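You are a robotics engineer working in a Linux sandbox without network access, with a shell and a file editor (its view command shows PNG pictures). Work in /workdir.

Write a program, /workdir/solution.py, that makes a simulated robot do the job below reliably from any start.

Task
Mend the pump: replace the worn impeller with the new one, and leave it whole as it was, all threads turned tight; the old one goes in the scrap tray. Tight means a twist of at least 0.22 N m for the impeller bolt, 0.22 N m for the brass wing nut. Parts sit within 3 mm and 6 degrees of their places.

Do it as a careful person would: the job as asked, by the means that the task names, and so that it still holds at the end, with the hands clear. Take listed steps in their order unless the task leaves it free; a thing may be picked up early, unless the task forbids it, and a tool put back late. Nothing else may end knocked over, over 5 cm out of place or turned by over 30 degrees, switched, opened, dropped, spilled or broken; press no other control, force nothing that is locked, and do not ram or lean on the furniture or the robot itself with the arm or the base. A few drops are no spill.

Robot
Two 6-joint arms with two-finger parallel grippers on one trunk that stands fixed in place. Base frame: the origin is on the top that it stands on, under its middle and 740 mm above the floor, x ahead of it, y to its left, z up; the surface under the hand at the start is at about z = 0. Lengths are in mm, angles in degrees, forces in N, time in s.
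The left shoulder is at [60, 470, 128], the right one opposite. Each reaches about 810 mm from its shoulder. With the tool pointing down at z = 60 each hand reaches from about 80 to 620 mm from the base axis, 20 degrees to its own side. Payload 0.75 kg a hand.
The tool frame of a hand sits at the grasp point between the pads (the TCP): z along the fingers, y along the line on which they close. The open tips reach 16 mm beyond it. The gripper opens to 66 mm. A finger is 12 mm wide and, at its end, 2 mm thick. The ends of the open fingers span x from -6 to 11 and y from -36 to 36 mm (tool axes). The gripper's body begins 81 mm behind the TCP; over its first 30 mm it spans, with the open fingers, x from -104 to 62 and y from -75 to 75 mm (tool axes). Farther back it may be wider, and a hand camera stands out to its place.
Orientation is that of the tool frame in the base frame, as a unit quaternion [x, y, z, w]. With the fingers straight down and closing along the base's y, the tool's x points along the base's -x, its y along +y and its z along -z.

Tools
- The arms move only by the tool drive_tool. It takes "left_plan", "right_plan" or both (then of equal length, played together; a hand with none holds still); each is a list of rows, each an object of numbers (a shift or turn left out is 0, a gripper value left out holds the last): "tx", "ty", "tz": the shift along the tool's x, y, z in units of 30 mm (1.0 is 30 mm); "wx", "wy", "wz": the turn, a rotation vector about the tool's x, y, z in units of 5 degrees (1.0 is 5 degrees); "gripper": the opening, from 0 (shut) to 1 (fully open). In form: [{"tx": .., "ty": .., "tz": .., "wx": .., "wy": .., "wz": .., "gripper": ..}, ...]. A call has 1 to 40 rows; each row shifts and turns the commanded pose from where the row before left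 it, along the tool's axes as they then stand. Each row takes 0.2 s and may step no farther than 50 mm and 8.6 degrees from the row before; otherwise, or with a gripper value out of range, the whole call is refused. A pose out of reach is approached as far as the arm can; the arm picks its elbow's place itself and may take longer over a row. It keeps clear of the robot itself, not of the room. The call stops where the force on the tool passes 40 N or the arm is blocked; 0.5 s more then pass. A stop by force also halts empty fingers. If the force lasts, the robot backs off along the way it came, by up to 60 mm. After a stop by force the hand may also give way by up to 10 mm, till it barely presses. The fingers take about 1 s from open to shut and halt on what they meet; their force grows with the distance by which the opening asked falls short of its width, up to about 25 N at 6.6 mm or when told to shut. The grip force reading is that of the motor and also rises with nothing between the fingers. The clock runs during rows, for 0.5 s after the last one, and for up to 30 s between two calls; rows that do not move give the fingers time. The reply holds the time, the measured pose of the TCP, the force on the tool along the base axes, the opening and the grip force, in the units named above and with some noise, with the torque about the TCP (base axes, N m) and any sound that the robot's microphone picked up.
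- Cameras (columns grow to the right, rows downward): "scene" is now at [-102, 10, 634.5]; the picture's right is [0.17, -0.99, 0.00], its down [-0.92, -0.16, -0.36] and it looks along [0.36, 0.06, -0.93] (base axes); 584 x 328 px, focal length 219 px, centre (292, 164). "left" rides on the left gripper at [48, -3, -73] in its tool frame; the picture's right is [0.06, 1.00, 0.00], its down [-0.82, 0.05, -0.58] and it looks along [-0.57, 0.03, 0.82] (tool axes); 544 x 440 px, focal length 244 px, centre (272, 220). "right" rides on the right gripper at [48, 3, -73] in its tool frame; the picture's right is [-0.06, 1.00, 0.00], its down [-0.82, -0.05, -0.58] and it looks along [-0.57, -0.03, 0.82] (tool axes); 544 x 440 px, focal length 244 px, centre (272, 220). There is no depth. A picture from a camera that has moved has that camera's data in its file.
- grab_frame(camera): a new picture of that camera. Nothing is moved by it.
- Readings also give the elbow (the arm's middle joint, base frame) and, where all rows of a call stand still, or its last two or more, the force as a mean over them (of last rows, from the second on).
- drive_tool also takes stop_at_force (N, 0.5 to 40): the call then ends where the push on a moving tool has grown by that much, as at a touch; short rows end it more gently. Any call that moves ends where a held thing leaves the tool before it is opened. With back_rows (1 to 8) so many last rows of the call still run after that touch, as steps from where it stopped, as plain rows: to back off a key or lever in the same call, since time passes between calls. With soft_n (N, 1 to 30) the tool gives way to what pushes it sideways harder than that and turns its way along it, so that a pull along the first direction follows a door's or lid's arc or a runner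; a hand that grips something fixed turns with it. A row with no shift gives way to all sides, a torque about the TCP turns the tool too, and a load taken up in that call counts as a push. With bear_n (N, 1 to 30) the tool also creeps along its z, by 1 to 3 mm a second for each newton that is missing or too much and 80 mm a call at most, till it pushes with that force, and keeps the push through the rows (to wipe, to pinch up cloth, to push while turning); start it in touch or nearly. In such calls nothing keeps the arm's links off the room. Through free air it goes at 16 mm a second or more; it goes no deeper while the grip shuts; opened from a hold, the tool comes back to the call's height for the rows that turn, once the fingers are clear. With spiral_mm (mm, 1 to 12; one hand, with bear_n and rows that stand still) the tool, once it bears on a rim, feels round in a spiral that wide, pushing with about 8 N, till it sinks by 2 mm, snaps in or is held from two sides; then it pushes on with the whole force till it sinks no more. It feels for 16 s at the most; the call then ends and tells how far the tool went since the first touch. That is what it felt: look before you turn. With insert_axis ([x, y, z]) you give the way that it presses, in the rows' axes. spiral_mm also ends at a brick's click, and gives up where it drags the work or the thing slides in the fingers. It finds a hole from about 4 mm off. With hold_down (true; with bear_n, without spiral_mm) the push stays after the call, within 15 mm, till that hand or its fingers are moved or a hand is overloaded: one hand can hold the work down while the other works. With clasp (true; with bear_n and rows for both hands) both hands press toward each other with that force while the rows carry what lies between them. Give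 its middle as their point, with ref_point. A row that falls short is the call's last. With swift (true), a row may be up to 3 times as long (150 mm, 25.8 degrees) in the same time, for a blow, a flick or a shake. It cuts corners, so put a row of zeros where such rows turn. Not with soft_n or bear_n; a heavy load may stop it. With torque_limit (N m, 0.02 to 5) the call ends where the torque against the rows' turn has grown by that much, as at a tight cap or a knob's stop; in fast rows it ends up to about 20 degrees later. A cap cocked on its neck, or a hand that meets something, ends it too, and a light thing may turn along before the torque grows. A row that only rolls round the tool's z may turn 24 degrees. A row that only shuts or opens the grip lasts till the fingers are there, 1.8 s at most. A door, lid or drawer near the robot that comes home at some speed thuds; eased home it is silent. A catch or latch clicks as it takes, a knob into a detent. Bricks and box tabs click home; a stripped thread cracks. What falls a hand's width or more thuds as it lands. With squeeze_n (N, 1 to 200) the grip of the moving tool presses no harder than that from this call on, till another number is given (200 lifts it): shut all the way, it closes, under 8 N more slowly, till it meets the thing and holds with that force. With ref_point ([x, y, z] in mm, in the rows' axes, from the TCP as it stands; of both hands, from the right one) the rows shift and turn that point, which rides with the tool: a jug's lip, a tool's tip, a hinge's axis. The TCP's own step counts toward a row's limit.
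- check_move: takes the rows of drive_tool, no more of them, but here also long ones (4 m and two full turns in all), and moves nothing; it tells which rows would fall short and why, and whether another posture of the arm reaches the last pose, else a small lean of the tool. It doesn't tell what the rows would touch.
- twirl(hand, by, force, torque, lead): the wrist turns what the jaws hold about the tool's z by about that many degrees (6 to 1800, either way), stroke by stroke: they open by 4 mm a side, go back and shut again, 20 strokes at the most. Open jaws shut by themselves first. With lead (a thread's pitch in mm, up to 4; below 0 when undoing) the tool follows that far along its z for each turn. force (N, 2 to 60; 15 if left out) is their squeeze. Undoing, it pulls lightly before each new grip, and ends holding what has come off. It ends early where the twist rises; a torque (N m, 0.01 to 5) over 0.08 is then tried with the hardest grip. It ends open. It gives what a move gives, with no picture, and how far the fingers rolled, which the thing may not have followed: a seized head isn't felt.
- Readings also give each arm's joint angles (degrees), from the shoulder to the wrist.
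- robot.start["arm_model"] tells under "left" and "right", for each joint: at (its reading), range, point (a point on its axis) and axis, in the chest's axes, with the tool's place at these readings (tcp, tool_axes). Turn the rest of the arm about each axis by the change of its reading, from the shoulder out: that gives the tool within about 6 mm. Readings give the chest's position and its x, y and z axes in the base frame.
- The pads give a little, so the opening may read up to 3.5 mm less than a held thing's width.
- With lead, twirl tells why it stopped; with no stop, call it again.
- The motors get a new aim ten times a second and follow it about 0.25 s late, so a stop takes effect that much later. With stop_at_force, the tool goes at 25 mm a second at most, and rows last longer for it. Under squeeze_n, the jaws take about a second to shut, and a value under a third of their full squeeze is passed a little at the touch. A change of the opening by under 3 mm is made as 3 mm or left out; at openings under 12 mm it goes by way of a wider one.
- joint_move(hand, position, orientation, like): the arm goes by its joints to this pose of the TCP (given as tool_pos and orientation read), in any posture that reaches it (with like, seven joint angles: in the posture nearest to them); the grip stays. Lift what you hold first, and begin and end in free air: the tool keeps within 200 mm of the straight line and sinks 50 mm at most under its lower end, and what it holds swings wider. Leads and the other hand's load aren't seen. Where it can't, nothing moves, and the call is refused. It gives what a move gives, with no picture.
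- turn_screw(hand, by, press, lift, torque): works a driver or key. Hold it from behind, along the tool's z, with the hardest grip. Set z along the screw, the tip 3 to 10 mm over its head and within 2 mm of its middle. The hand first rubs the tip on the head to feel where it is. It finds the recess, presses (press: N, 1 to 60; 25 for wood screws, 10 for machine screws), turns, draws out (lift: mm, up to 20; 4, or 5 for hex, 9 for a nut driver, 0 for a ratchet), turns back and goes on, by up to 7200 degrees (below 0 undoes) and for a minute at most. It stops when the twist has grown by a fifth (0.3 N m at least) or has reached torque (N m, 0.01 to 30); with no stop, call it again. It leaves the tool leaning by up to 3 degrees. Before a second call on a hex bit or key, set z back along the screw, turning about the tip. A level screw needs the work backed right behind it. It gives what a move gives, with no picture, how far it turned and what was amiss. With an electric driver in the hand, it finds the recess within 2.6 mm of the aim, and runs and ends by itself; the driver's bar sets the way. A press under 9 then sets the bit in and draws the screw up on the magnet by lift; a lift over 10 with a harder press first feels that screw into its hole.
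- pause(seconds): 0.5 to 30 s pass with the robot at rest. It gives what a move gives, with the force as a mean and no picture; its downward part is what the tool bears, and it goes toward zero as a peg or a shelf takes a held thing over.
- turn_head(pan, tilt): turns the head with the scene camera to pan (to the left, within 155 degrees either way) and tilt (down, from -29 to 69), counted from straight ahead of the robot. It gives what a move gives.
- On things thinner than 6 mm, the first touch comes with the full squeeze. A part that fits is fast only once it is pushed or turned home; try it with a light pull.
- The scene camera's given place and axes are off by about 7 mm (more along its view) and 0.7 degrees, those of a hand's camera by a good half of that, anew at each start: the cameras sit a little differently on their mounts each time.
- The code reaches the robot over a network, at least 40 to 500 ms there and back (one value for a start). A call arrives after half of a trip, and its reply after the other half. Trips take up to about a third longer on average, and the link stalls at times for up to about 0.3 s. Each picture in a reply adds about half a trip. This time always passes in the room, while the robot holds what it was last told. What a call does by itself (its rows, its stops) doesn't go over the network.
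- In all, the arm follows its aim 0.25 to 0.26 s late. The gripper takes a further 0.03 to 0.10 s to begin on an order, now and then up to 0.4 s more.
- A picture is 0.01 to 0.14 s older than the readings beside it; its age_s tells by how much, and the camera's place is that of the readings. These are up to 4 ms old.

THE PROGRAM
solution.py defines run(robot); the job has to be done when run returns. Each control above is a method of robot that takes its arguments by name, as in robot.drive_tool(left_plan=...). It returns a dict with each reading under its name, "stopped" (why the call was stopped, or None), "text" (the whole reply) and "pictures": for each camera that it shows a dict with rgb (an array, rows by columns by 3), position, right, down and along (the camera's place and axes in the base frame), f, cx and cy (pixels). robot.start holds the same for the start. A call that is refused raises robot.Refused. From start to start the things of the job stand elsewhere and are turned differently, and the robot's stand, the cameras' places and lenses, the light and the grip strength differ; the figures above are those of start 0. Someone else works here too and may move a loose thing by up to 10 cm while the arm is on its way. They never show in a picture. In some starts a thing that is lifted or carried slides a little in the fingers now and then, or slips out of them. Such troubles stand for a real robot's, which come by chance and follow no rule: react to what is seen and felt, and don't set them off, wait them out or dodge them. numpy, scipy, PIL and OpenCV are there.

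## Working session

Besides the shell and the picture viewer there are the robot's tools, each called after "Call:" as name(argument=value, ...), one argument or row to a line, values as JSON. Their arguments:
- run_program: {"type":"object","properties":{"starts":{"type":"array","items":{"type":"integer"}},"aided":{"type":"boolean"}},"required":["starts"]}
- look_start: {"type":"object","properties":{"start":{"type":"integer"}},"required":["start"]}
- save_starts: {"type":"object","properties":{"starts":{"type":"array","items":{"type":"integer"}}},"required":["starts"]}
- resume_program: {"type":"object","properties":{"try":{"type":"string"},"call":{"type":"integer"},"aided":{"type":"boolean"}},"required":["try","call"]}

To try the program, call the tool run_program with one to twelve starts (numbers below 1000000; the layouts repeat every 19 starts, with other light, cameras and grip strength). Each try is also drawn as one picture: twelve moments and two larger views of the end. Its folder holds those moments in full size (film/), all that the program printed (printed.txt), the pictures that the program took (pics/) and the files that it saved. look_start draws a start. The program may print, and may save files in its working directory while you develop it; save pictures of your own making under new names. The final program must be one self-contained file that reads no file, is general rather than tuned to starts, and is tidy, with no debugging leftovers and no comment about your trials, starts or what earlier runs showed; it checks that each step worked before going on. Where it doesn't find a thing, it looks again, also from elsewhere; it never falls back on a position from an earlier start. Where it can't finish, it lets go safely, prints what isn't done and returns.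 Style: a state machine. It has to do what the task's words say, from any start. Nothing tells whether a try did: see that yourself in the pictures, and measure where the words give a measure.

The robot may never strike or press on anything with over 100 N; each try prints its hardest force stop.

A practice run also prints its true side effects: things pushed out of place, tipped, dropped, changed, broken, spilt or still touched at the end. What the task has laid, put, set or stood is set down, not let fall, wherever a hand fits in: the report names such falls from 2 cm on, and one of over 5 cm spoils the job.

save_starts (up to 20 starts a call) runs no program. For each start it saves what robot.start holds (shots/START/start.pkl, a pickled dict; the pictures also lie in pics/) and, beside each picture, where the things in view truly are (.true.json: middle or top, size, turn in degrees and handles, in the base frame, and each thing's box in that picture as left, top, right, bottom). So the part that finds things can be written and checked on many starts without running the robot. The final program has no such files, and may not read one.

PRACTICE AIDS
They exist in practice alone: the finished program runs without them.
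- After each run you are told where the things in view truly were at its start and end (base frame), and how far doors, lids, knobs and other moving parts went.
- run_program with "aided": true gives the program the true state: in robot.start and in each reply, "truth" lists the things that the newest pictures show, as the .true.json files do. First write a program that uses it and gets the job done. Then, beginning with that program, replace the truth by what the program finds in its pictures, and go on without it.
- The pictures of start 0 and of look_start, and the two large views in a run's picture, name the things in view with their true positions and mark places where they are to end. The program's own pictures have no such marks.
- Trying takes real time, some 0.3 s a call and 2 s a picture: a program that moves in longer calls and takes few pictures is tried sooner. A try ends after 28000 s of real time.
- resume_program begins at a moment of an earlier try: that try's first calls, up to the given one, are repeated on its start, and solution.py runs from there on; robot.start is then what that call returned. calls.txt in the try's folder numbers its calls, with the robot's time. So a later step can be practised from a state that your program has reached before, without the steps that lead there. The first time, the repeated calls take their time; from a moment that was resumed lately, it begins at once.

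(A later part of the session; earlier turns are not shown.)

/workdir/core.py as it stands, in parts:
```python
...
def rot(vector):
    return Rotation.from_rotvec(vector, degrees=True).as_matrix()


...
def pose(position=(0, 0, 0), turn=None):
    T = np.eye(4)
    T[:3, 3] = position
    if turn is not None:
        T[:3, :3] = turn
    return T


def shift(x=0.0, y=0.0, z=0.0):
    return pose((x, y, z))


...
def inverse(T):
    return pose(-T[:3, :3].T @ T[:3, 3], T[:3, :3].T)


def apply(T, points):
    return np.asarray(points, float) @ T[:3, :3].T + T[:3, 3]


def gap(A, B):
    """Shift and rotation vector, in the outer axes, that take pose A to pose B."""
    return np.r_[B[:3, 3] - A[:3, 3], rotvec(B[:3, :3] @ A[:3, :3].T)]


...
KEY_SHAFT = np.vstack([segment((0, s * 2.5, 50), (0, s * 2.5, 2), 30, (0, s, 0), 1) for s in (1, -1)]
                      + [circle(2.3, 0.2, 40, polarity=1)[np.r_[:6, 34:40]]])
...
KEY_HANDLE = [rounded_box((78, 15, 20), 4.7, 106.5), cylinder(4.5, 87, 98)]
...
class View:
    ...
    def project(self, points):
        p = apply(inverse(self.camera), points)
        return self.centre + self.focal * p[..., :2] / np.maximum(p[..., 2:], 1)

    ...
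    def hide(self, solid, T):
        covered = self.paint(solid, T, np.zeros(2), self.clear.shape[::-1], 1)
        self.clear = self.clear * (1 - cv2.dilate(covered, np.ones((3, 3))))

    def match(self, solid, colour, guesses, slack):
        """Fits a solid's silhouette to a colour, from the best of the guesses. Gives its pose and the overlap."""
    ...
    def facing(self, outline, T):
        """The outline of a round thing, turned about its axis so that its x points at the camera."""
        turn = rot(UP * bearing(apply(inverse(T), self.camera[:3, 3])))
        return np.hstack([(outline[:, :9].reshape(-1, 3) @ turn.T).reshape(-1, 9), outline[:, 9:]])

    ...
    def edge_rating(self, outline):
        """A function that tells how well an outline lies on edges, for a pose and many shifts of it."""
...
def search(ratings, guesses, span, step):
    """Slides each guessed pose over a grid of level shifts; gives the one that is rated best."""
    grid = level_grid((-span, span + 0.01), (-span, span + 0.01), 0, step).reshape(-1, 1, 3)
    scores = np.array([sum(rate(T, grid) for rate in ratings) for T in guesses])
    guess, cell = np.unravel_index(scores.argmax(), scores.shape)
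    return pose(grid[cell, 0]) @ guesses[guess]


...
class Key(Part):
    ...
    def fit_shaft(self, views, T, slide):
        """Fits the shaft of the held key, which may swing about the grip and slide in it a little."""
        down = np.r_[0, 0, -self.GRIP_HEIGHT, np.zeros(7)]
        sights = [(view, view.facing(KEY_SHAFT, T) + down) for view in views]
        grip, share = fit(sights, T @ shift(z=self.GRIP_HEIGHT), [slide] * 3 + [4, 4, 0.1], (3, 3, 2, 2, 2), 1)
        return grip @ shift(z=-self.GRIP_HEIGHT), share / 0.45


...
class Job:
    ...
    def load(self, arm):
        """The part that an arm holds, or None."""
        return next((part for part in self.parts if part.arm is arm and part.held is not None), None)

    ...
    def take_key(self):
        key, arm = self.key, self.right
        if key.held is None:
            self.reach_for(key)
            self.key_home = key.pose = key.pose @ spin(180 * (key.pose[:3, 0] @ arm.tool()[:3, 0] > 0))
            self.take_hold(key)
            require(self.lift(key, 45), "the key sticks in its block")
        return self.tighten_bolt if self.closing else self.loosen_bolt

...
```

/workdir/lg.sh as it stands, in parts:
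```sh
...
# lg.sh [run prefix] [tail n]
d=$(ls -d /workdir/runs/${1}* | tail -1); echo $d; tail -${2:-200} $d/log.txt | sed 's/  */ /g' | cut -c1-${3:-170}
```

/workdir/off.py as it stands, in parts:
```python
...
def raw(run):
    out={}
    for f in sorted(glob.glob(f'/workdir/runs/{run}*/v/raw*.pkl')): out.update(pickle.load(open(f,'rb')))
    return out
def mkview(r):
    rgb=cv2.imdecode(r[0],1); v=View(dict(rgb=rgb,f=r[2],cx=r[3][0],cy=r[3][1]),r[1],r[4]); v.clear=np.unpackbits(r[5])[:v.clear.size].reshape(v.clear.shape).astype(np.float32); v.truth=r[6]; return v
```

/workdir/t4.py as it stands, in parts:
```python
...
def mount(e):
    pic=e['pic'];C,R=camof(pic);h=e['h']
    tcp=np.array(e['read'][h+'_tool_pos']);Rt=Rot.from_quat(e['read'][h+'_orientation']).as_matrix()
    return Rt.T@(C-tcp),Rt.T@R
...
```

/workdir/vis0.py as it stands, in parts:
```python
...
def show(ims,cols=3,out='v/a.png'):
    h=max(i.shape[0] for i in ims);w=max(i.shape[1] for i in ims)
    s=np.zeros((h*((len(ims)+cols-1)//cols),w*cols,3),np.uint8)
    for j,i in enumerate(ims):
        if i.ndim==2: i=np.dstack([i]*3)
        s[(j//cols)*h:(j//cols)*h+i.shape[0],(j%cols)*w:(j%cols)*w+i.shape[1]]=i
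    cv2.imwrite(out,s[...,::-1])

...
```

```bash
cd /workdir && cat lg.sh; for s in 31 32 23; do echo S$s; awk '/== return_key/{p=1} /== undo_bolt/{p=0} p' runs/054_start$s/log.txt | sed 's/  */ /g' | cut -c1-170 | head -34; done
```

```text
#!/bin/bash
# lg.sh [run prefix] [tail n]
d=$(ls -d /workdir/runs/${1}* | tail -1); echo $d; tail -${2:-200} $d/log.txt | sed 's/  */ /g' | cut -c1-${3:-170}
S31
== return_key call 421 t 563.8
 best -4.25 1
 see hex key [ 249.03 -188.29 91.37] 0 1.6 d [-1.11 -1.85 0.03] 2.04
 hole [-0.03 3.73 36. -0. 0. -0. ] 1.0
 glide 29 3.95 10.7 [[0.3, 0.5, 0.9, 1.3, 1.7], [-0.3, -0.1, -0.0, -0.5, -0.8], [-4.4, -5.2, -6.1, -6.1, -5.9]]
 glide 3 None 17.3 [[0.0, 1.7, 3.6], [0.0, -1.0, -2.6], [30.1, 29.7, 29.9]]
 glide 6 8.5 15.7 [[0.6, 3.4, 3.9, 4.2, 5.2], [0.0, 0.6, -0.8, -1.5, -2.6], [29.9, 30.5, 29.7, 29.8, 29.7]]
 glide 7 None 17.1 [[2.8, 3.5, 3.7, 4.1, 4.5], [-0.3, -0.8, -0.9, -0.9, -1.4], [30.3, 29.9, 29.9, 29.9, 29.9]]
TROUBLE the key jams in its hole
== return_key call 470 t 606.3
 glide 13 7.7 6.7 [[0.3, -0.3, 0.3, -0.3, -0.1], [0.6, -0.1, 0.0, -0.6, -0.3], [-10.0, -7.3, -5.1, -1.5, 1.4]]
 best -4.31 0
 see hex key [ 245.37 -189.62 94.01] 0 5.4 d [-9.59 -2.38 0.44] 1.98
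 hole [-0.46 3.77 36. -0. 0. 0. ] 1.0
 glide 29 4.35 10.1 [[1.2, 0.8, 1.4, 1.8, 2.2], [0.2, -0.1, -0.1, -0.4, -0.4], [-5.6, -6.6, -6.7, -6.7, -7.0]]
 glide 3 None 18.1 [[0.0, 1.9, 3.8], [0.0, -1.1, -2.5], [29.0, 29.1, 29.0]]
 glide 7 None 18.6 [[3.2, 4.5, 5.2, 5.2, 5.3], [1.0, -0.7, -1.5, -1.7, -2.0], [29.2, 29.1, 29.0, 28.8, 28.9]]
 glide 7 None 16.6 [[3.5, 4.2, 4.9, 5.0, 5.0], [0.8, -0.0, -1.9, -2.2, -2.3], [29.1, 29.2, 28.8, 28.8, 28.8]]
TROUBLE the key jams in its hole
== return_key call 534 t 661.2
 glide 13 8.0 7.6 [[-0.1, 0.4, 0.0, -1.0, -0.5], [0.5, 0.8, 0.1, -0.2, -0.0], [-10.6, -7.8, -4.9, -1.9, 1.6]]
 best -4.82 -1
 see hex key [ 244.82 -191.14 94.11] 0 4.0 d [-7.35 -0.19 0.23] 2.01
 hole [-1.67 3.18 36. 0. -0. 0. ] 1.0
 glide 29 4.6 10.1 [[1.2, 0.6, 1.1, 1.6, 2.5], [-0.4, -0.2, -0.5, -0.7, -1.3], [-6.0, -7.0, -7.8, -7.8, -7.6]]
 glide 4 None 19.5 [[0.0, 1.7, 3.2, 3.9], [0.0, -1.0, -2.4, -2.8], [28.4, 28.2, 28.0, 27.9]]
 glide 6 None 16.2 [[1.8, 2.6, 3.3, 3.5, 4.1], [0.0, -1.1, -2.1, -2.3, -2.1], [28.2, 28.0, 27.7, 27.8, 28.1]]
 glide 7 None 17.2 [[2.2, 3.7, 4.1, 4.7, 4.7], [-0.1, -1.2, -1.7, -2.0, -2.1], [27.9, 27.9, 27.8, 27.9, 28.0]]
TROUBLE the key jams in its hole
== return_key call 598 t 715.8
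end call 598 t 715.8
S32
== return_key call 467 t 602.9
 best -4.24 0
 see hex key [ 258.82 -142.33 96.39] 0 0.8 d [-1.07 -1.85 0.02] 2.16
 hole [-0.61 2.35 36. -0. 0. 0. ] 1.0
 glide 31 5.0 11.2 [[1.0, 0.9, 1.1, 1.7, 2.0], [0.5, 0.5, 0.6, 0.2, -0.4], [-4.2, -5.1, -5.8, -6.1, -6.1]]
 glide 3 None 19.5 [[0.0, 1.9, 4.1], [0.0, -0.7, -2.4], [29.9, 29.5, 29.7]]
 glide 7 None 17.5 [[1.3, 2.1, 2.7, 3.3, 3.2], [0.4, 0.0, -0.1, -0.5, -0.5], [29.7, 29.7, 29.5, 29.7, 29.7]]
 glide 7 None 16.4 [[2.4, 2.3, 2.7, 2.4, 2.5], [1.3, 1.3, 0.9, 0.2, 0.0], [29.7, 29.7, 29.8, 29.9, 29.9]]
TROUBLE the key jams in its hole
== return_key call 519 t 649.5
 glide 14 8.9 10.1 [[-0.3, 0.3, -0.3, -0.5, 0.4], [-1.2, -0.7, -0.6, -0.2, -0.3], [-10.5, -7.8, -4.9, -2.1, 1.4]]
 best -4.29 0
 see hex key [ 264.14 -143.98 91.95] 0 2.5 d [ 1.77 -2.24 0.1 ] 2.07
 hole [-0.45 2.39 36. 0. -0. 0. ] 1.0
 glide 31 4.4 9.7 [[-0.8, -0.3, -0.4, -0.1, 0.3], [0.3, 0.4, 0.5, 0.2, -0.4], [-4.4, -5.7, -6.7, -7.0, -7.2]]
 glide 3 None 17.2 [[0.0, 1.7, 3.6], [0.0, -1.3, -2.6], [28.8, 28.5, 28.4]]
 glide 6 None 16.1 [[0.1, 1.8, 2.5, 2.9, 3.1], [-0.1, -0.9, -1.0, -1.0, -1.1], [28.6, 28.2, 28.2, 28.2, 28.2]]
 glide 7 None 16.7 [[2.5, 2.4, 2.7, 2.5, 1.8], [1.6, 0.8, -0.8, -1.9, -2.6], [28.1, 28.1, 27.9, 27.7, 27.6]]
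TROUBLE the key jams in its hole
== return_key call 585 t 709.0
 glide 14 9.05 9.0 [[-0.2, 0.0, -0.1, 0.1, -0.3], [-0.9, 0.2, 0.0, -0.0, 0.1], [-12.0, -9.7, -6.0, -3.2, 0.3]]
 best -4.25 -1
 see hex key [ 253.74 -142.37 90.95] 0 3.2 d [-4.81 2.59 0.14] 2.01
 hole [-0.91 2.37 36. -0. 0. -0. ] 1.0
 glide 25 4.2 9.7 [[0.2, -0.4, -0.8, -0.2, 0.4], [0.6, 0.7, 0.5, 0.3, -0.1], [0.7, -1.0, -1.5, -1.9, -1.9]]
 glide 10 5.25 6.9 [[-0.7, -0.2, 0.4, -0.6, -0.1], [-0.1, 0.1, -0.1, -0.2, -0.2], [-7.4, -4.8, -2.0, -1.0, 1.4]]
 glide 23 5.2 11.6 [[0.4, 0.7, 1.1, 1.6, 2.1], [-0.2, -0.4, -0.7, -0.7, -1.0], [-2.0, -2.0, -2.0, -2.0, -2.0]]
 glide 10 5.1 5.4 [[-2.2, -1.3, 0.1, -0.2, -0.2], [0.1, 0.0, -0.2, -0.8, -1.1], [-9.0, -5.9, -3.5, -1.4, 0.6]]
 glide 27 4.4 5.7 [[0.0, -0.1, 0.1, 0.2, 0.6], [0.5, 0.2, 0.2, 0.4, 0.6], [-7.2, -8.0, -8.3, -9.2, -10.5]]
 glide 25 6.65 14.5 [[3.2, 3.9, 4.1, 4.8, 5.0], [-3.9, -4.5, -5.1, -5.7, -5.9], [-2.7, -3.2, -3.5, -3.8, -3.9]]
 see hex key [ 279.29 -138.36 -11.36] -2 1.6 d [ 17.93 1.27 -17.44] 0.37
 spot hex key [ 263.2 -141.9 114.08] 0.04
TROUBLE the hex key is not where it was expected
== return_key call 723 t 827.2
S23
== return_key call 437 t 642.8
 best -4.2 -1
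 see hex key [ 251.04 -187.38 96.9 ] -1 0.7 d [-0.04 -1.38 -0.01] 2.22
 hole [-1.36 2.02 36. 0. -0. -0. ] 1.0
 glide 29 4.6 12.7 [[0.4, 0.2, 0.6, 1.1, 1.7], [-0.1, 0.1, 0.0, -0.4, -0.6], [-4.0, -5.5, -6.0, -6.1, -6.1]]
 glide 3 None 19.0 [[0.0, 2.0, 3.6], [0.0, -0.9, -2.2], [29.9, 29.7, 29.6]]
 glide 7 None 18.8 [[2.9, 3.0, 3.5, 4.1, 3.9], [-0.5, -1.0, -1.6, -2.1, -2.2], [29.5, 29.6, 29.8, 29.7, 29.4]]
 glide 7 None 18.1 [[2.2, 2.6, 2.8, 3.3, 3.4], [-0.1, -1.2, -1.9, -2.2, -2.2], [29.8, 29.7, 29.5, 29.7, 29.7]]
TROUBLE the key jams in its hole
== return_key call 487 t 693.5
 glide 13 8.1 7.5 [[0.0, 0.2, 0.1, 0.2, -0.1], [0.7, 0.5, 0.3, 0.1, 0.1], [-10.7, -7.5, -4.6, -1.5, 1.5]]
 best -4.2 -1
 see hex key [ 247.45 -191.4 94.16] -1 4.4 d [-8.24 -0.63 0.3 ] 2.07
 hole [-1.45 2.19 36. 0. -0. -0. ] 0.96
 glide 30 4.8 11.0 [[1.0, 1.2, 1.4, 1.6, 2.4], [-0.2, -0.3, -0.6, -0.7, -0.9], [-5.7, -7.0, -7.1, -7.1, -6.8]]
 glide 3 None 18.1 [[0.0, 1.7, 3.7], [0.0, -1.2, -2.1], [29.2, 29.2, 28.9]]
 glide 22 5.9 10.5 [[0.2, 0.3, 0.3, 0.5, 1.2], [0.3, 0.5, 0.5, 0.3, -0.1], [0.6, -0.5, -0.9, -0.9, -0.8]]
 see hex key [ 258.73 -189.01 4.49] -1 0.1 d [ 5.11 -1.29 -1.78] 1.3
== return_key call 1023 t 1386.5
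 best -4.48 -1
 see hex key [ 258.73 -189.2 98.31] -2 0.5 d [ 0.39 -1.28 -0.02] 2.22
 hole [-5.89 3.38 36. -0. -0. 0. ] 1.0
 glide 29 4.65 10.2 [[1.1, 1.0, 1.3, 1.8, 2.5], [-0.4, -0.1, -0.3, -0.8, -1.4], [-4.9, -5.8, -6.2, -6.4, -6.4]]
 glide 3 None 16.2 [[0.0, 1.7, 4.1], [0.0, -0.7, -1.7], [29.6, 29.6, 29.2]]
 glide 22 5.25 11.0 [[0.2, 0.2, 0.2, 0.2, 0.4], [-0.2, -0.3, -0.4, -0.3, -0.2], [0.7, -0.1, -0.4, -0.4, -0.5]]
 see hex key [ 253.72 -190.32 5.21] -2 0.2 d [-4.73 -1.44 -0.35] 1.32
== seat_strainer call 1085 t 1451.0
 best -0.39 -61
 see strainer [143.58 267.75 34.9 ] 89 0.4 d [-0.15 -0.16 0.48] 1.98
 see strainer [143.81 267.58 35.77] 89 0.3 d [ 0.22 -0.17 0.87] 1.86
 glide 13 6.9 7.8 [[-0.0, 0.1, 0.3, 0.1, 0.0], [-0.0, -0.3, -0.2, -0.1, -0.1], [3.3, 2.8, 1.8, 1.4, 0.5]]
 see strainer [143.64 267.61 35.15] 89 0.1 d [-0.17 0.03 -0.62] 1.56
 glide 8 9.0 12.4 [[-4.2, -2.7, -1.5, -0.6, -0.8], [-0.0, 0.0, -0.2, -0.1, -0.3], [-8.7, -6.3, -3.7, -1.4, 0.7]]
 best -0.59 -61
```

```bash
cd /workdir && cat t62.py; cat off.py | head -40; for s in 19 20 21 28 34 ; do echo S$s; awk '/== return_key/{p=1} /== undo_bolt|== seat_str/{p=0} p' runs/054_start$s/log.txt | grep -v best | sed 's/  */ /g' | cut -c1-150 | head -14; done; ls runs/054_start31/v | tail -22 | tr '\n' ' '
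```

```text
from off import *
from vis0 import show
import sys
ims=[]
for a in sys.argv[1:]:
    run,n=a.split(':'); fs=sorted(glob.glob(f'runs/{run}/v/*.jpg')); f=[f for f in fs if int(f[-8:-4])>=int(n)][0]
    im=cv2.imread(f)[...,::-1]; ims.append(cv2.resize(im[::-1,::-1][460:880,320:770],(450,420),interpolation=cv2.INTER_AREA))
show(ims,3)
import pickle,numpy as np
from core import *
np.set_printoptions(precision=1,suppress=True,linewidth=200)
class Fake:
    def __init__(s,n): s.start=pickle.load(open(f'/workdir/shots/{n}/start.pkl','rb'))
def arms(n=14):
    l=Link(Fake(n)); return Arm(l,'left'),Arm(l,'right')
import glob,cv2
def raw(run):
    out={}
    for f in sorted(glob.glob(f'/workdir/runs/{run}*/v/raw*.pkl')): out.update(pickle.load(open(f,'rb')))
    return out
def mkview(r):
    rgb=cv2.imdecode(r[0],1); v=View(dict(rgb=rgb,f=r[2],cx=r[3][0],cy=r[3][1]),r[1],r[4]); v.clear=np.unpackbits(r[5])[:v.clear.size].reshape(v.clear.shape).astype(np.float32); v.truth=r[6]; return v
S19
== return_key call 487 t 619.8
 see hex key [ 198.4 -142.94 97.93] 0 0.3 d [ 0.02 -1.24 0. ] 1.82
 hole [ 1.27 2.49 36. 0. -0. -0. ] 0.96
 glide 29 4.65 11.0 [[-0.5, 0.4, 0.4, 0.9, 1.4], [0.1, 0.2, 0.1, -0.3, -0.6], [-4.5, -5.1, -6.2, -6.1, -6.1]]
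 glide 19 5.5 12.2 [[0.4, 0.8, 1.0, 1.0, 1.4], [0.1, 0.5, 0.4, 0.3, 0.5], [1.7, 0.9, -0.1, -0.1, -0.2]]
 see hex key [ 200.58 -136.71 5.39] 1 0.3 d [-0.15 3.54 0.75] 1.3
S20
== return_key call 446 t 578.4
 see hex key [ 193.22 -141.73 98.29] 0 1.5 d [-1.66 -1.62 0.03] 1.67
 hole [ 0.91 2.81 36. -0. -0. 0. ] 0.88
 glide 32 4.45 5.0 [[1.4, 0.9, 1.1, 1.2, 1.3], [-0.7, -1.8, -2.2, -2.5, -2.4], [-6.4, -7.4, -7.9, -8.3, -9.5]]
 glide 18 5.5 11.6 [[0.1, 0.4, 0.7, 0.7, 0.9], [0.1, 0.1, 0.0, 0.0, 0.2], [0.1, -0.1, -0.0, -0.0, -0.1]]
 see hex key [ 198.37 -143.44 7.68] 0 0.2 d [-0.18 -4.46 2.59] 1.28
== return_key call 1070 t 1297.6
 see hex key [ 191.28 -149.91 97.68] 0 4.0 d [-3.99 -7.55 0.28] 1.64
 hole [ 2.45 6.78 36. -0. 0. -0. ] 0.92
 glide 31 4.2 4.4 [[-0.5, -0.6, -1.0, -0.5, -0.1], [-0.5, -0.8, -0.6, -0.5, -0.4], [-4.9, -6.0, -7.9, -8.9, -9.4]]
 glide 10 5.3 12.1 [[-0.2, 0.1, 0.6, 0.7, 1.2], [-0.5, -0.2, -0.0, 0.1, -0.4], [11.3, 8.8, 7.4, 7.4, 7.4]]
 see hex key [ 197.77 -143.72 7.63] 0 0.4 d [ 0.64 -0.26 2.5 ] 1.28
S21
== return_key call 451 t 578.6
 see hex key [ 250.71 -189.46 94.93] 1 1.1 d [ 0.39 -1.5 0.01] 2.16
 hole [ 1.56 2.1 36. 0. -0. -0. ] 1.0
 glide 31 4.2 6.5 [[0.8, 0.9, 1.2, 1.3, 1.0], [-0.2, -0.6, -0.8, -1.5, -1.9], [-6.2, -7.2, -7.5, -7.9, -9.6]]
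 glide 16 5.3 11.4 [[0.1, 0.5, 0.2, 1.2, 2.3], [0.3, 0.3, 0.9, 0.6, -0.1], [1.9, 1.2, 0.1, 0.1, -0.1]]
 see hex key [ 260.07 -192.93 4.07] 2 0.2 d [ 6.81 -4.38 -0.51] 1.28
S28
== return_key call 423 t 569.5
 see hex key [ 250.68 -187.71 97.01] -1 0.8 d [-0.14 -0.87 0.01] 2.22
 hole [-0.45 1.9 36. -0. -0. 0. ] 1.0
 glide 28 3.9 10.0 [[-0.9, -0.6, -1.0, -0.2, 0.9], [-0.0, 0.2, -0.0, -0.4, -0.2], [-4.5, -5.4, -6.2, -6.2, -6.2]]
 glide 3 None 17.2 [[0.0, 2.1, 3.9], [0.0, -0.6, -1.8], [29.8, 29.7, 29.5]]
 glide 21 5.1 9.6 [[0.5, 0.5, 0.7, 0.7, 0.9], [0.4, 0.2, 0.5, 0.2, -0.4], [2.0, 0.9, -0.0, -0.0, -0.1]]
 see hex key [ 256.24 -192.32 5.34] -2 0.4 d [ 1.88 -4.2 -0.12] 1.3
S34
== return_key call 522 t 757.1
 see hex key [ 255.98 -233.85 94.31] -1 0.8 d [ 0.68 -0.79 -0.01] 1.91
 hole [-1.17 1.68 36. -0. -0. -0. ] 1.0
 glide 30 5.05 6.2 [[1.3, 1.7, 1.7, 2.5, 1.8], [-0.7, -1.4, -1.8, -2.9, -3.3], [-6.2, -7.2, -7.6, -8.5, -10.1]]
 glide 16 6.0 11.6 [[-0.1, 0.0, 0.1, 0.3, 1.1], [-0.8, 0.1, -0.4, -0.3, -0.4], [2.5, 1.1, 0.0, -0.2, -0.1]]
 see hex key [ 258.51 -239.97 3.56] -4 0.9 d [ 3.12 -4.3 -0.65] 1.29
0383.jpg 0423.jpg 0425.jpg 0486.jpg 0488.jpg 0550.jpg 0552.jpg raw0000.pkl raw0006.pkl raw0012.pkl raw0024.pkl raw0133.pkl raw0159.pkl raw0248.pkl raw0274.pkl raw0304.pkl raw0330.pkl raw0370.pkl raw0421.pkl raw0470.pkl raw0534.pkl raw0598.pkl 
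```

```bash
cd /workdir && cat > t70.py <<'F'
from off import *
from vis0 import show
ims=[]
for run,n in (('054_start31',425),('054_start32',471),('054_start21',455)):
    R=raw(run); k=min(k for k in R if k>=n); v=mkview(R[k])
    t=[t for t in v.truth if 'key' in t['name']]; print(k,[(x['name'],x.get('centre')) for x in v.truth if 'key' in x['name'] or 'block' in x['name']])
    im=v.rgb[::-1,::-1]
    ims.append(cv2.resize(im[130:330,170:370],None,fx=3,fy=3,interpolation=cv2.INTER_CUBIC))
show(ims,3)
F
python3 t70.py
```

```text
425 [('yellow hex key', [236.0, -163.0, 124.0])]
471 [('yellow hex key', [236.0, -112.0, 123.0])]
455 [('yellow hex key', [237.0, -163.0, 125.0])]
```

View /workdir/v/a.png

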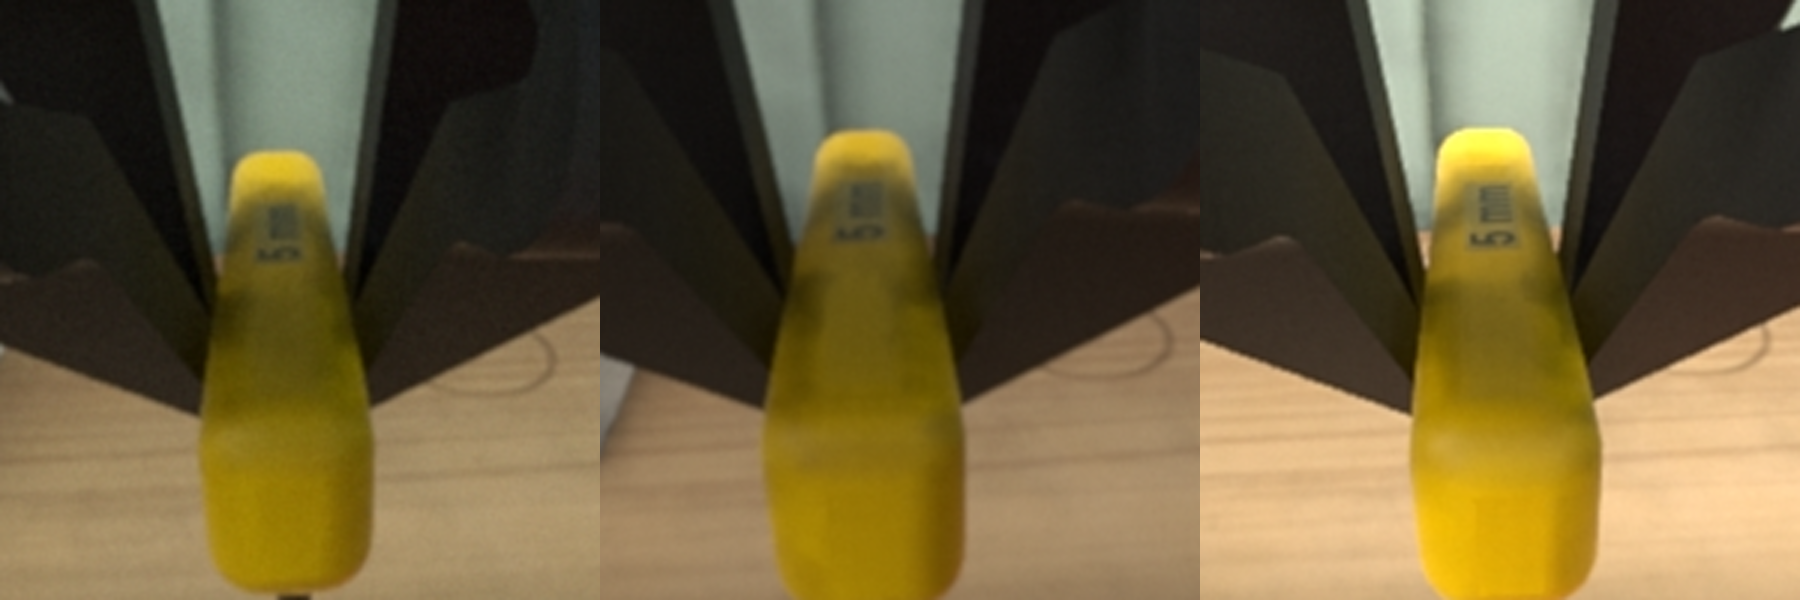

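```bash
cd /workdir && sed -i 's/im\[130:330,170:370\],None,fx=3,fy=3/im[310:440,210:340],None,fx=4.5,fy=4.5/' t70.py && python3 t70.py >/dev/null
```

```text
(no output)
```

View /workdir/v/a.png

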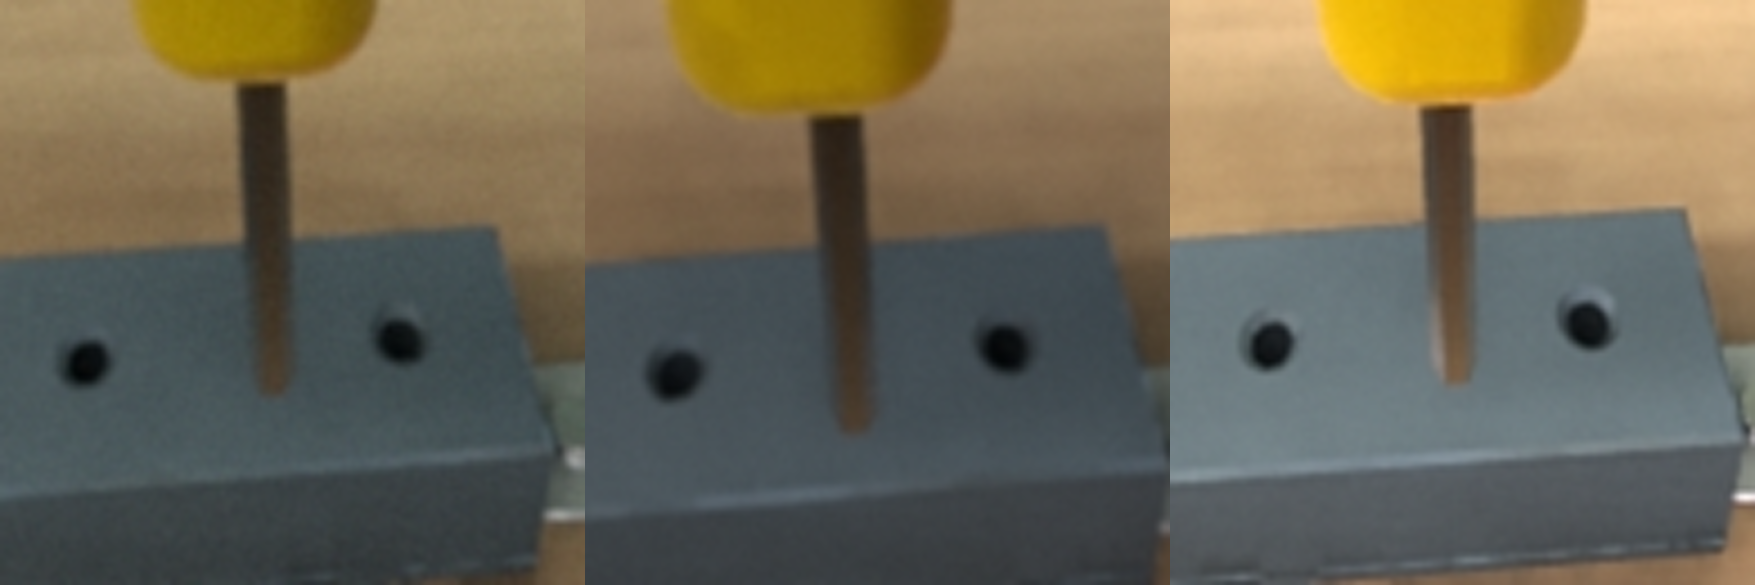

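```bash
cd /workdir && awk '/== seat_new/{p=1} /== screw_bolt/{p=0} p' runs/054_start20/log.txt | grep -v best | sed 's/  */ /g' | cut -c1-150; awk '/== take_key/{n++} n==2{p=1} /== tighten_bolt/{p=0} p' runs/054_start20/log.txt | grep -v best | sed 's/  */ /g' | cut -c1-150 | head -16;  grep -B8 -A12 "TROUBLE the fingers" runs/054_start20/log.txt | sed 's/  */ /g' | cut -c1-150
```

```text
== seat_new_impeller call 765 t 928.2
 spot new impeller [119.01 -51.06 6. ] 0.96
 see new impeller [116.22 -55.11 0.07] 150 0.7 d [-2.79 -4.04 0.07] 1.93
 see new impeller [115.94 -55.08 -0.86] 150 0.6 d [-0.28 0.03 -0.93] 1.74
 glide 15 5.9 7.2 [[0.7, 0.8, 0.8, 1.3, 1.5], [-0.7, -0.7, -0.7, -0.6, 0.4], [1.4, 1.3, 1.2, 1.3, -0.6]]
 see new impeller [116.08 -55.07 0.38] 150 0.5 d [0.15 0.01 1.23] 1.9
 glide 12 9.65 9.1 [[-4.2, -2.5, -2.1, -0.9, 1.4], [0.3, 0.1, -0.2, -0.5, -0.4], [-10.8, -8.2, -6.6, -4.8, 0.6]]
TROUBLE the new impeller has slipped out of the fingers
== seat_new_impeller call 798 t 957.3
 STOP stopped in row 1 (right hand): the held thing left the tool; the commanded pose is now the measured one
TROUBLE stopped in row 1 (right hand): the held thing left the tool; the commanded pose is now the measured one
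== seat_new_impeller call 799 t 958.3
 spot new impeller [119.17 -51.07 6. ] 0.96
 spot new impeller [119.2 -51.13 6. ] 0.96
 see new impeller [116.62 -54.83 -0.82] 171 0.8 d [-2.58 -3.7 -0.82] 1.82
 see new impeller [116.22 -55.2 -0.52] 171 0.4 d [-0.4 -0.37 0.29] 1.78
 glide 10 5.6 3.3 [[-0.6, -0.4, -0.9, -0.7, -0.9], [0.3, 0.4, -0.0, -0.4, -0.4], [7.7, 6.8, 4.3, 2.8, 0.6]]
 see new impeller [116.51 -55.34 0.63] 171 0.4 d [ 0.29 -0.13 1.15] 1.78
 glide 13 11.15 12.0 [[-1.3, -0.1, -0.5, -0.9, -1.2], [-0.4, -0.4, -0.0, 0.6, 0.5], [-8.3, -6.1, -4.0, -0.9, 1.9]]
 see new impeller [133.93 94.37 148.15] 158 1.3 d [0.18 0.24 0.19] 1.72
 glide 38 3.2 13.1 [[0.1, 0.1, 0.2, 0.3, 0.4], [0.0, -0.2, -0.0, 0.0, 0.0], [1.9, 0.8, -0.0, -0.0, -0.0]]
== check_new_impeller call 877 t 1032.0
 see new impeller [134.73 98.04 99.4 ] 158 1.0 d [ 0.38 0.09 -0.06] 1.77
== start_bolt call 880 t 1039.8
 see new impeller [133.69 99.97 99.24] 90 0.7 d [-0.7 0.68 1.24] 1.93
 see impeller bolt [138.95 101.71 166.95] 41 0.5 d [ 0.14 -0.04 -3.65] 1.33
 glide 22 5.5 15.5 [[0.3, 0.2, 0.3, 0.3, 0.4], [0.0, 0.5, 0.5, 0.5, 0.4], [0.9, -0.8, -1.6, -1.6, -1.6]]
== take_key call 973 t 1183.7
 see hex key [ 198.28 -143.89 6.7 ] 0 0.3 d [-0.08 -0.45 -0.98] 1.3
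 see hex key [ 197.13 -143.46 5.13] 0 0.3 d [-1.16 0.43 -1.57] 1.3
 glide 13 5.3 5.7 [[0.2, 0.0, -0.1, 0.5, -0.2], [-0.2, 0.7, 0.8, 0.6, 0.5], [4.2, 3.9, 3.2, 1.5, -0.0]]
 glide 4 None 17.1 [[0.0, 0.0, -0.1, -0.9], [0.0, 0.0, 0.0, 0.5], [-45.0, -45.0, -44.8, -44.5]]
TROUBLE the key sticks in its block
== take_key call 994 t 1202.2
 glide 13 8.7 7.6 [[-1.4, -0.4, 0.4, -0.5, -0.3], [-1.0, -0.2, 0.3, -0.5, -0.3], [-12.6, -9.0, -6.4, -2.7, 0.3]]
 glide 3 5.95 5.9 [[1.1, 1.4, 0.3], [-0.9, -1.1, -1.1], [2.0, 1.0, -3.5]]
 screw 11 -0.09 14.5 [-3.82 2.77 16.45] 
 glide 3 7.15 7.4 [[-0.4, -0.4, -0.3], [0.2, 0.2, 0.2], [-3.6, -1.6, -0.1]]
 screw 10 -0.05 14.7 [-2.86 2.18 20.68] 
 glide 3 5.1 5.1 [[0.8, 1.0, 0.1], [0.4, -0.3, 0.1], [1.8, 1.7, -2.4]]
 screw 9 -0.03 15.0 [-3.13 2.32 16.73] 
 glide 5 7.0 7.0 [[-0.4, -0.4, -0.3, -0.7, 0.0], [0.8, 0.4, 0.3, 0.1, -0.0], [-3.8, -3.7, -3.5, -3.0, 1.3]]
 missed 2.9
TROUBLE the fingers have missed the right wing nut
== tighten_nut call 1401 t 1701.2
 see strainer [134.51 98.48 143.06] 90 0.1 d [ 0.12 -0.8 1.01] 1.52
 see right wing nut [134.57 36.21 148.08] -34 0.0 d [-0.18 -0.28 -0.04] 1.29
 best -6.93 -34
 see right wing nut [134.66 36.47 148.05] -34 0.0 d [ 0.1 0.26 -0.03] 1.26
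 see right wing nut [134.3 36.14 148. ] -34 0.0 d [-0.36 -0.32 -0.06] 1.26
 glide 10 6.4 6.1 [[0.0, 0.2, 0.7, 0.7, 0.6], [-0.5, -0.4, -0.4, -0.5, -0.3], [6.5, 4.4, 4.5, 2.5, 0.6]]
 screw 7 -0.05 14.7 [ 0.1 0.22 18.9 ] 
 glide 3 6.0 6.2 [[0.4, 0.4, 0.4], [0.1, 0.2, 0.3], [1.7, 1.0, 0.3]]
 screw 6 -0.03 14.7 [ 0.38 -0.17 18.83] 
 screw 5 -0.03 15.0 [ 0.29 0.23 17.82] 
 glide 3 5.7 5.7 [[0.2, 0.2, -0.1], [0.1, 0.1, 0.1], [1.2, 1.2, -0.1]]
```

View /workdir/runs/054_start32/film.png

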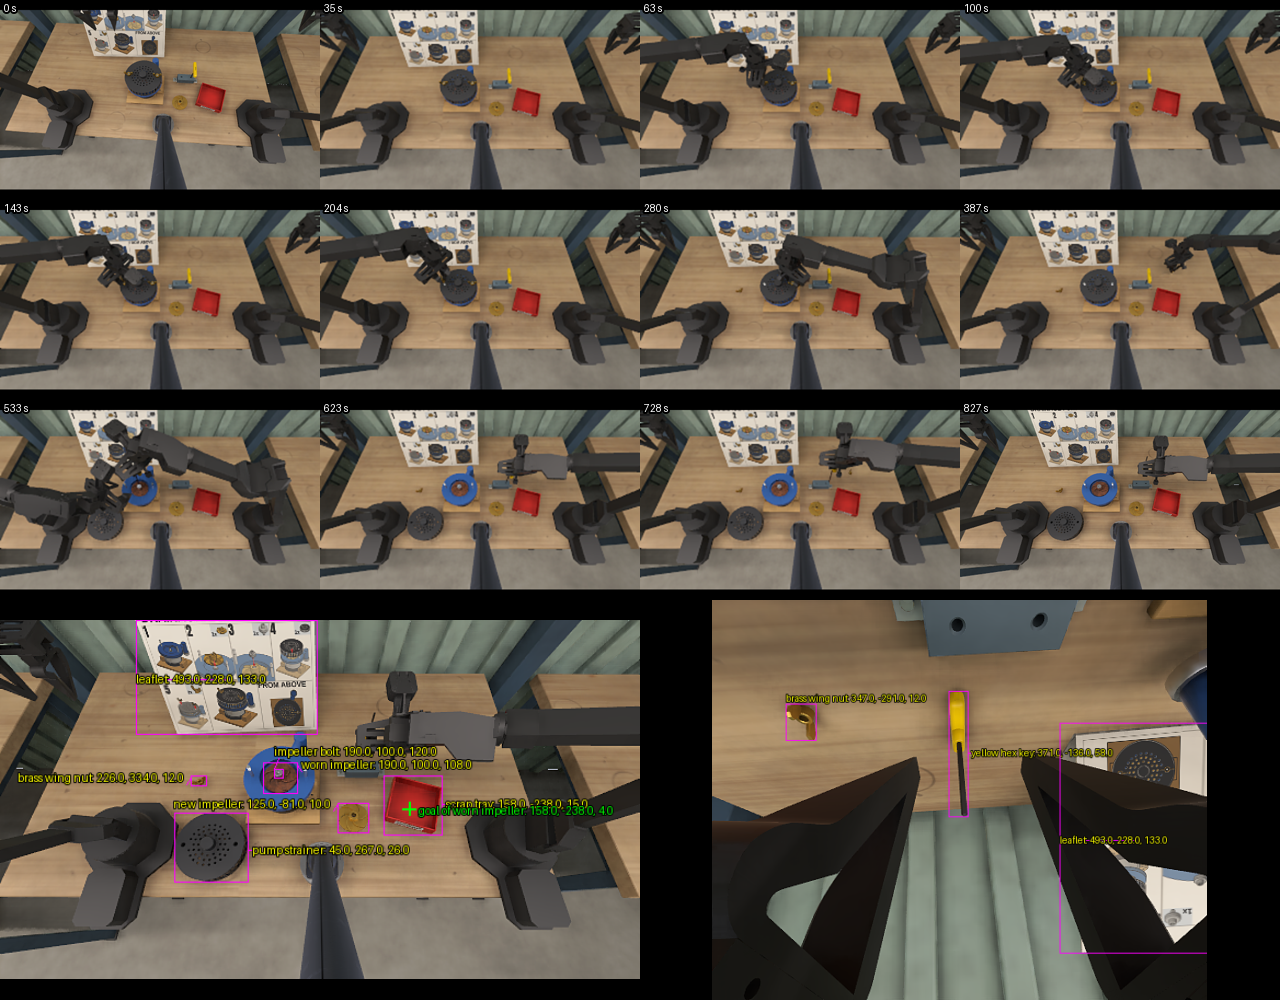

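```bash
cd /workdir && for s in 20 23; do echo S$s; awk '/== start_nut/{p=1;n=0} /== tighten_nut/{n=1} p{ if(n>0){n++}; if(n<8) print}' runs/054_start$s/log.txt | grep -v -E "best" | sed 's/  */ /g' | cut -c1-150; done
```

```text
S20
== start_nut call 1177 t 1393.8
 see left wing nut [ 17.42 277.75 2.52] -137 0.1 d [ 0.09 -0.14 0.19] 1.32
 see left wing nut [ 17.63 278.22 2.45] -137 0.1 d [ 0.21 0.46 -0.07] 1.33
 glide 13 7.0 7.5 [[-0.7, -0.2, 0.1, 0.0, 0.8], [0.1, -0.4, -0.3, -0.6, 0.1], [3.7, 2.3, 1.7, 0.9, -0.4]]
 see left wing nut [ 18. 277.79 3.2 ] -137 0.1 d [ 0.37 -0.43 0.75] 1.32
 glide 9 11.05 10.9 [[-2.5, -2.1, -0.7, -0.8, -0.1], [-0.5, -0.3, -0.2, -0.2, -0.2], [-10.7, -8.1, -5.6, -2.0, 0.5]]
 see strainer [133.86 98.28 143.16] 90 0.2 d [-0.52 -1. 1.12] 1.82
 see left wing nut [143.09 171.75 185.48] 43 1.0 d [-0.05 0.1 0.16] 1.33
 stud [-0.54 0.62 -0. ] 0.94 0.13
 glide 21 4.9 12.9 [[0.3, 0.3, -0.1, -0.2, -0.2], [-0.0, -0.1, 0.1, 0.1, 0.1], [2.7, 2.5, 1.3, 1.3, 1.3]]
 glide 5 None 20.8 [[0.0, 0.0, 0.0, 0.0, -0.1], [0.0, 0.0, 0.0, 0.1, 0.0], [-12.0, -12.0, -12.0, -11.8, -11.8]]
== tighten_nut call 1232 t 1451.7
 glide 9 5.3 5.2 [[-1.3, -1.0, -0.6, -0.9, -0.1], [-0.5, -0.2, -0.4, -0.4, -0.2], [-3.1, -2.3, -1.3, -1.0, 0.8]]
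 screw 12 -0.04 14.7 [ 2.24 1.61 20.12] 
 glide 4 5.3 5.2 [[1.0, 1.2, 1.7, 1.4], [1.4, 1.0, 0.5, 0.4], [1.6, 1.5, 1.0, 0.6]]
 screw 11 -0.08 15.0 [ 1.74 1.39 18.46] 
 screw 10 -0.07 14.7 [ 2.76 2.02 18.39] 
== start_nut call 1307 t 1593.9
 see right wing nut [ 217.51 -287.66 -0.86] 15 0.0 d [-0.45 -0.22 0.27] 1.36
 see right wing nut [ 217.47 -287.59 -0.49] 15 0.0 d [-0.04 0.07 0.38] 1.36
 glide 11 6.6 6.2 [[0.1, -0.2, 0.2, 0.1, -0.4], [0.4, 0.4, -0.2, -0.1, -0.2], [5.8, 4.2, 2.8, 2.4, 0.7]]
 see right wing nut [ 217.25 -288.58 0.38] 15 0.0 d [-0.22 -0.99 0.87] 1.35
 glide 9 9.95 9.7 [[-2.9, -1.6, -1.1, -1.2, -0.4], [0.0, -0.2, -0.1, -0.1, 0.0], [-12.1, -10.0, -6.8, -3.1, -0.4]]
 see strainer [135.02 98.1 143.28] 90 0.8 d [ 0.63 -1.19 1.23] 1.64
 see right wing nut [125.36 47. 172.16] 141 2.7 d [-0.03 0.12 -0.06] 1.31
 stud [ 0.68 -0.31 -0. ] 0.74 0.26
 glide 23 6.2 9.3 [[0.3, 0.3, 0.2, 0.2, 0.2], [0.8, 0.8, 0.8, 0.8, 0.8], [-0.8, -0.8, -0.8, -0.9, -0.8]]
 glide 3 None 23.1 [[0.0, -0.1, -0.1], [0.0, -0.0, 0.0], [-12.0, -12.0, -12.0]]
== tighten_nut call 1360 t 1645.3
 glide 12 7.5 7.5 [[-1.1, -1.0, -0.9, -0.5, -0.4], [-0.4, -0.4, -0.4, -0.5, -0.6], [-7.8, -7.6, -5.4, -2.5, 1.0]]
 screw 12 -0.05 14.3 [-3.92 2.76 20.41] 
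 glide 3 5.95 5.9 [[1.1, 1.4, 0.3], [-0.9, -1.1, -1.1], [2.0, 1.0, -3.5]]
 screw 11 -0.09 14.5 [-3.82 2.77 16.45] 
 glide 3 7.15 7.4 [[-0.4, -0.4, -0.3], [0.2, 0.2, 0.2], [-3.6, -1.6, -0.1]]
== tighten_nut call 1401 t 1701.2
 see strainer [134.51 98.48 143.06] 90 0.1 d [ 0.12 -0.8 1.01] 1.52
 see right wing nut [134.57 36.21 148.08] -34 0.0 d [-0.18 -0.28 -0.04] 1.29
 see right wing nut [134.66 36.47 148.05] -34 0.0 d [ 0.1 0.26 -0.03] 1.26
 see right wing nut [134.3 36.14 148. ] -34 0.0 d [-0.36 -0.32 -0.06] 1.26
S23
== start_nut call 1148 t 1514.4
 see left wing nut [ 29.24 183.74 1.34] -121 0.0 d [0.51 0.03 0.55] 1.33
 see left wing nut [ 29.36 183.65 2.3 ] -121 0.1 d [ 0.11 -0.09 0.97] 1.33
 glide 12 5.9 6.6 [[-0.7, -0.5, -0.0, 0.0, 0.2], [0.3, 0.4, 0.3, 0.4, 0.2], [5.2, 3.0, 2.0, 0.7, 0.3]]
 see left wing nut [ 29.68 184.01 2.58] -121 0.1 d [0.32 0.36 0.28] 1.36
 glide 10 9.2 9.3 [[-2.2, -1.2, -1.0, 0.3, -0.1], [-0.3, -0.3, -0.5, -0.3, -0.3], [-10.4, -8.4, -6.7, -3.2, -0.1]]
 see strainer [190.43 49.91 143.89] 90 0.7 d [-0.19 -0.03 1.8 ] 1.69
 see left wing nut [198.48 121.18 185.01] 49 1.6 d [-0.04 0.08 0.17] 1.36
 stud [-0.7 -0.66 -0. ] 0.79 0.08
 glide 22 5.3 13.4 [[0.3, 0.4, -0.0, -0.0, 0.0], [0.1, 0.1, 0.1, 0.1, 0.1], [3.2, 2.7, 0.4, 0.4, 0.4]]
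 glide 5 None 17.2 [[0.0, -0.0, -0.1, -0.0, -0.2], [0.0, -0.0, -0.0, -0.0, -0.1], [-12.0, -12.0, -11.9, -11.9, -11.8]]
== tighten_nut call 1204 t 1579.0
 glide 6 5.45 4.9 [[-2.2, -2.7, -2.3, -2.5, -1.8], [2.8, 2.7, 0.9, 0.5, 0.2], [-2.7, -2.8, -2.2, -1.9, 0.1]]
 screw 12 -0.06 15.1 [ 1.75 1.75 19.1 ] 
 screw 11 -0.07 14.9 [ 2.41 2.28 19.53] 
 screw 10 -0.03 14.9 [ 2.12 1.67 19.97] 
 screw 9 -0.05 14.6 [ 2.14 2.01 20.38] 
== start_nut call 1278 t 1727.7
 see right wing nut [ 100.63 -145.01 0.6 ] 59 0.0 d [-0.07 -0.01 0.23] 1.37
 see right wing nut [ 100.46 -145.06 1.24] 59 0.0 d [-0.17 -0.06 0.64] 1.36
 glide 12 5.1 5.1 [[-0.0, -0.1, 0.5, -0.2, 0.2], [-0.2, -0.2, -0.3, -0.1, -0.1], [4.3, 3.8, 2.6, 2.1, 0.7]]
 see right wing nut [ 100.36 -145.77 2.03] 58 0.0 d [-0.1 -0.71 0.78] 1.36
 glide 11 7.3 8.4 [[-0.5, -1.4, -0.3, -0.6, -0.5], [0.2, 0.2, 0.3, 0.5, 0.6], [-8.8, -7.3, -4.9, -2.0, 0.3]]
 see strainer [191.13 50.26 143.71] 89 0.9 d [0.51 0.32 1.61] 1.64
 see right wing nut [182.27 -3.73 186.69] 133 1.3 d [ 0.09 0.13 -0.35] 1.31
 stud [ 0.38 -1.74 -0. ] 0.74 -0.61
 glide 23 4.2 7.6 [[0.3, 0.1, 0.1, 0.1, 0.2], [0.2, 0.3, 0.3, 0.3, 0.3], [1.5, -0.5, -0.6, -0.6, -0.6]]
 glide 3 None 21.1 [[0.0, -0.1, -0.2], [0.0, 0.1, 0.1], [-12.0, -12.0, -12.0]]
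== tighten_nut call 1334 t 1788.5
 glide 13 5.45 5.6 [[0.3, 0.0, -0.3, -0.4, -0.3], [-0.5, -0.5, -0.5, -0.4, -0.4], [-2.2, -2.0, -1.7, -1.1, 0.2]]
 screw 12 -0.1 14.9 [-1.76 1.91 20.76] 
 glide 3 4.8 4.8 [[0.8, 0.7, 0.8], [1.4, 1.3, 0.5], [1.8, 1.5, 0.4]]
 screw 11 -0.04 15.1 [-1.37 1.63 18.82] 
 screw 10 -0.08 14.9 [-2.05 2.34 17.34] 
```

```bash
cd /workdir && export OMP_NUM_THREADS=1 && cat > t71.py <<'F'
from off import *
from vis0 import show
import sys,copy
ims=[]
for run in sys.argv[1:]:
    R=raw(run); held=None
    for f in sorted(glob.glob(f'runs/{run}/cp*.pkl')):
        job,name=pickle.load(open(f,'rb')); n=int(f.split('/cp')[1][:4])
        if name=='take_key': held=None
        if name not in('loosen_bolt','tighten_bolt','return_key') or job.key.held is None: continue
        if held is None: held=job.key.held
        ks=[k for k in R if k>n]
        if not ks: continue
        k=min(ks); v=mkview(R[k])
        v.camera=inverse(held)@job.right.mount@shift(z=0)   # camera in the key's frame
        G=shift(z=106.5); v.camera=inverse(G)@v.camera
        solid=[p-[0,0,106.5] for p in KEY_HANDLE]
        T,ov=v.match(solid,'brass',[shift(x,0,z) for x in(-3,0,3) for z in (-8,-4,0,4)],[5,0.5,5,2,5,2])
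        K=T@inverse(G); v2=copy.copy(v); v2.hide(KEY_HANDLE,K)
        grip=K@G
        swings=[grip@pose(turn=rot([a,b,0]))@inverse(G) for a in np.arange(-5,5.1,.5) for b in np.arange(-9,9.1,.6)]
        S,sh=job.key.fit_shaft([v2],search([v2.edge_rating(v2.facing(KEY_SHAFT,K))],swings,0,1),0.3)
        print(run[4:],name[:6],k,gap(np.eye(4),T),round(ov,2),'shaft',gap(np.eye(4),S@G),'tip',S[:3,3]+[0,0,106.5],round(sh,1))
        im=v.rgb.copy()
        for P in solid: cv2.polylines(im,[cv2.convexHull(v.project(apply(T,P)).astype(np.int32))],True,(0,255,255),1)
        ims.append(im[::-1,::-1][130:440,190:350])
show(ims[:20],10)
F
python3 t71.py 054_start30 054_start20 054_start27 054_start32 054_start22
```

```text
start30 loosen 363 [ 17.61  -0.3  -32.86   0.03 -24.04   0.98] 0.14 shaft [ 17.61  -0.3  -32.86  -4.85 -33.07  -0.07] tip [ 75.64  -8.85 -15.25] 0.0
start30 loosen 436 [ 0.12  0.73 -6.28  0.36 -0.78 -0.55] 0.88 shaft [ 0.12  0.67 -6.28 -0.5  -3.21 -0.57] tip [ 6.08 -0.28 -6.11] 2.2
start20 loosen 381 [ 1.78  0.11 -2.39 -1.34 -0.99  0.35] 0.3 shaft [ 1.76 -0.07 -2.4   1.22 -2.59  0.39] tip [ 6.57  2.22 -2.26] 1.8
start20 return 448 [ 2.28  0.11 -0.71 -0.58 -4.4   0.5 ] 0.8 shaft [ 2.28  0.   -0.71  0.01 -1.16  0.5 ] tip [ 4.44  0.04 -0.69] 1.7
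start20 tighte 1010 [ 3.57  0.06 -4.77 -0.97 -1.04 -0.26] 0.75 shaft [ 3.56 -0.01 -4.77  3.65 -2.26 -0.23] tip [ 7.77  6.76 -4.47] 1.9
start20 return 1072 [ 4.81  0.27 -8.65 -0.49 -2.93 -0.25] 0.93 shaft [ 4.81  0.37 -8.65 -0.39 -0.43 -0.26] tip [ 5.6  -0.36 -8.65] 1.9
start27 loosen 390 [ 4.72  0.63 -7.35 -0.78  1.34  3.02] 0.74 shaft [ 4.72  0.53 -7.35  0.54 -1.32  3.02] tip [ 7.14  1.59 -7.32] 1.7
start27 loosen 451 [ 0.51  0.19 -8.73 -1.28 -3.61  0.01] 0.97 shaft [ 0.51  0.09 -8.72 -1.1  -3.84  0.  ] tip [ 7.64 -1.94 -8.47] 1.5
start32 loosen 380 [ 5.06  0.09 -6.4   0.14 -0.98 -0.86] 0.38 shaft [ 5.05  0.21 -6.4   1.01 -1.03 -0.85] tip [ 6.98  2.07 -6.36] 1.7
start32 return 469 [ 0.18  0.11 -5.47  1.54  9.68 -1.11] 0.86 shaft [ 0.18  0.19 -5.47  0.03  0.37 -1.1 ] tip [-0.51  0.24 -5.47] 1.5
start32 return 536 [ 3.3   0.18 -1.79 -0.17  0.37 -0.36] 0.0 shaft [ 3.29  0.43 -1.8  -1.56  4.04 -0.38] tip [-4.23 -2.44 -1.49] 1.9
start22 loosen 367 [ 2.86 -0.07 -2.99 -1.82 -1.88 -1.06] 0.37 shaft [ 2.86 -0.05 -2.99  0.76 -1.74 -1.02] tip [ 6.12  1.34 -2.93] 1.8
start22 loosen 427 [ 1.84  0.05 -2.39 -1.51 -0.99 -1.35] 0.93 shaft [ 1.84  0.11 -2.39 -0.18 -2.76 -1.31] tip [ 6.96 -0.28 -2.27] 2.0
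```

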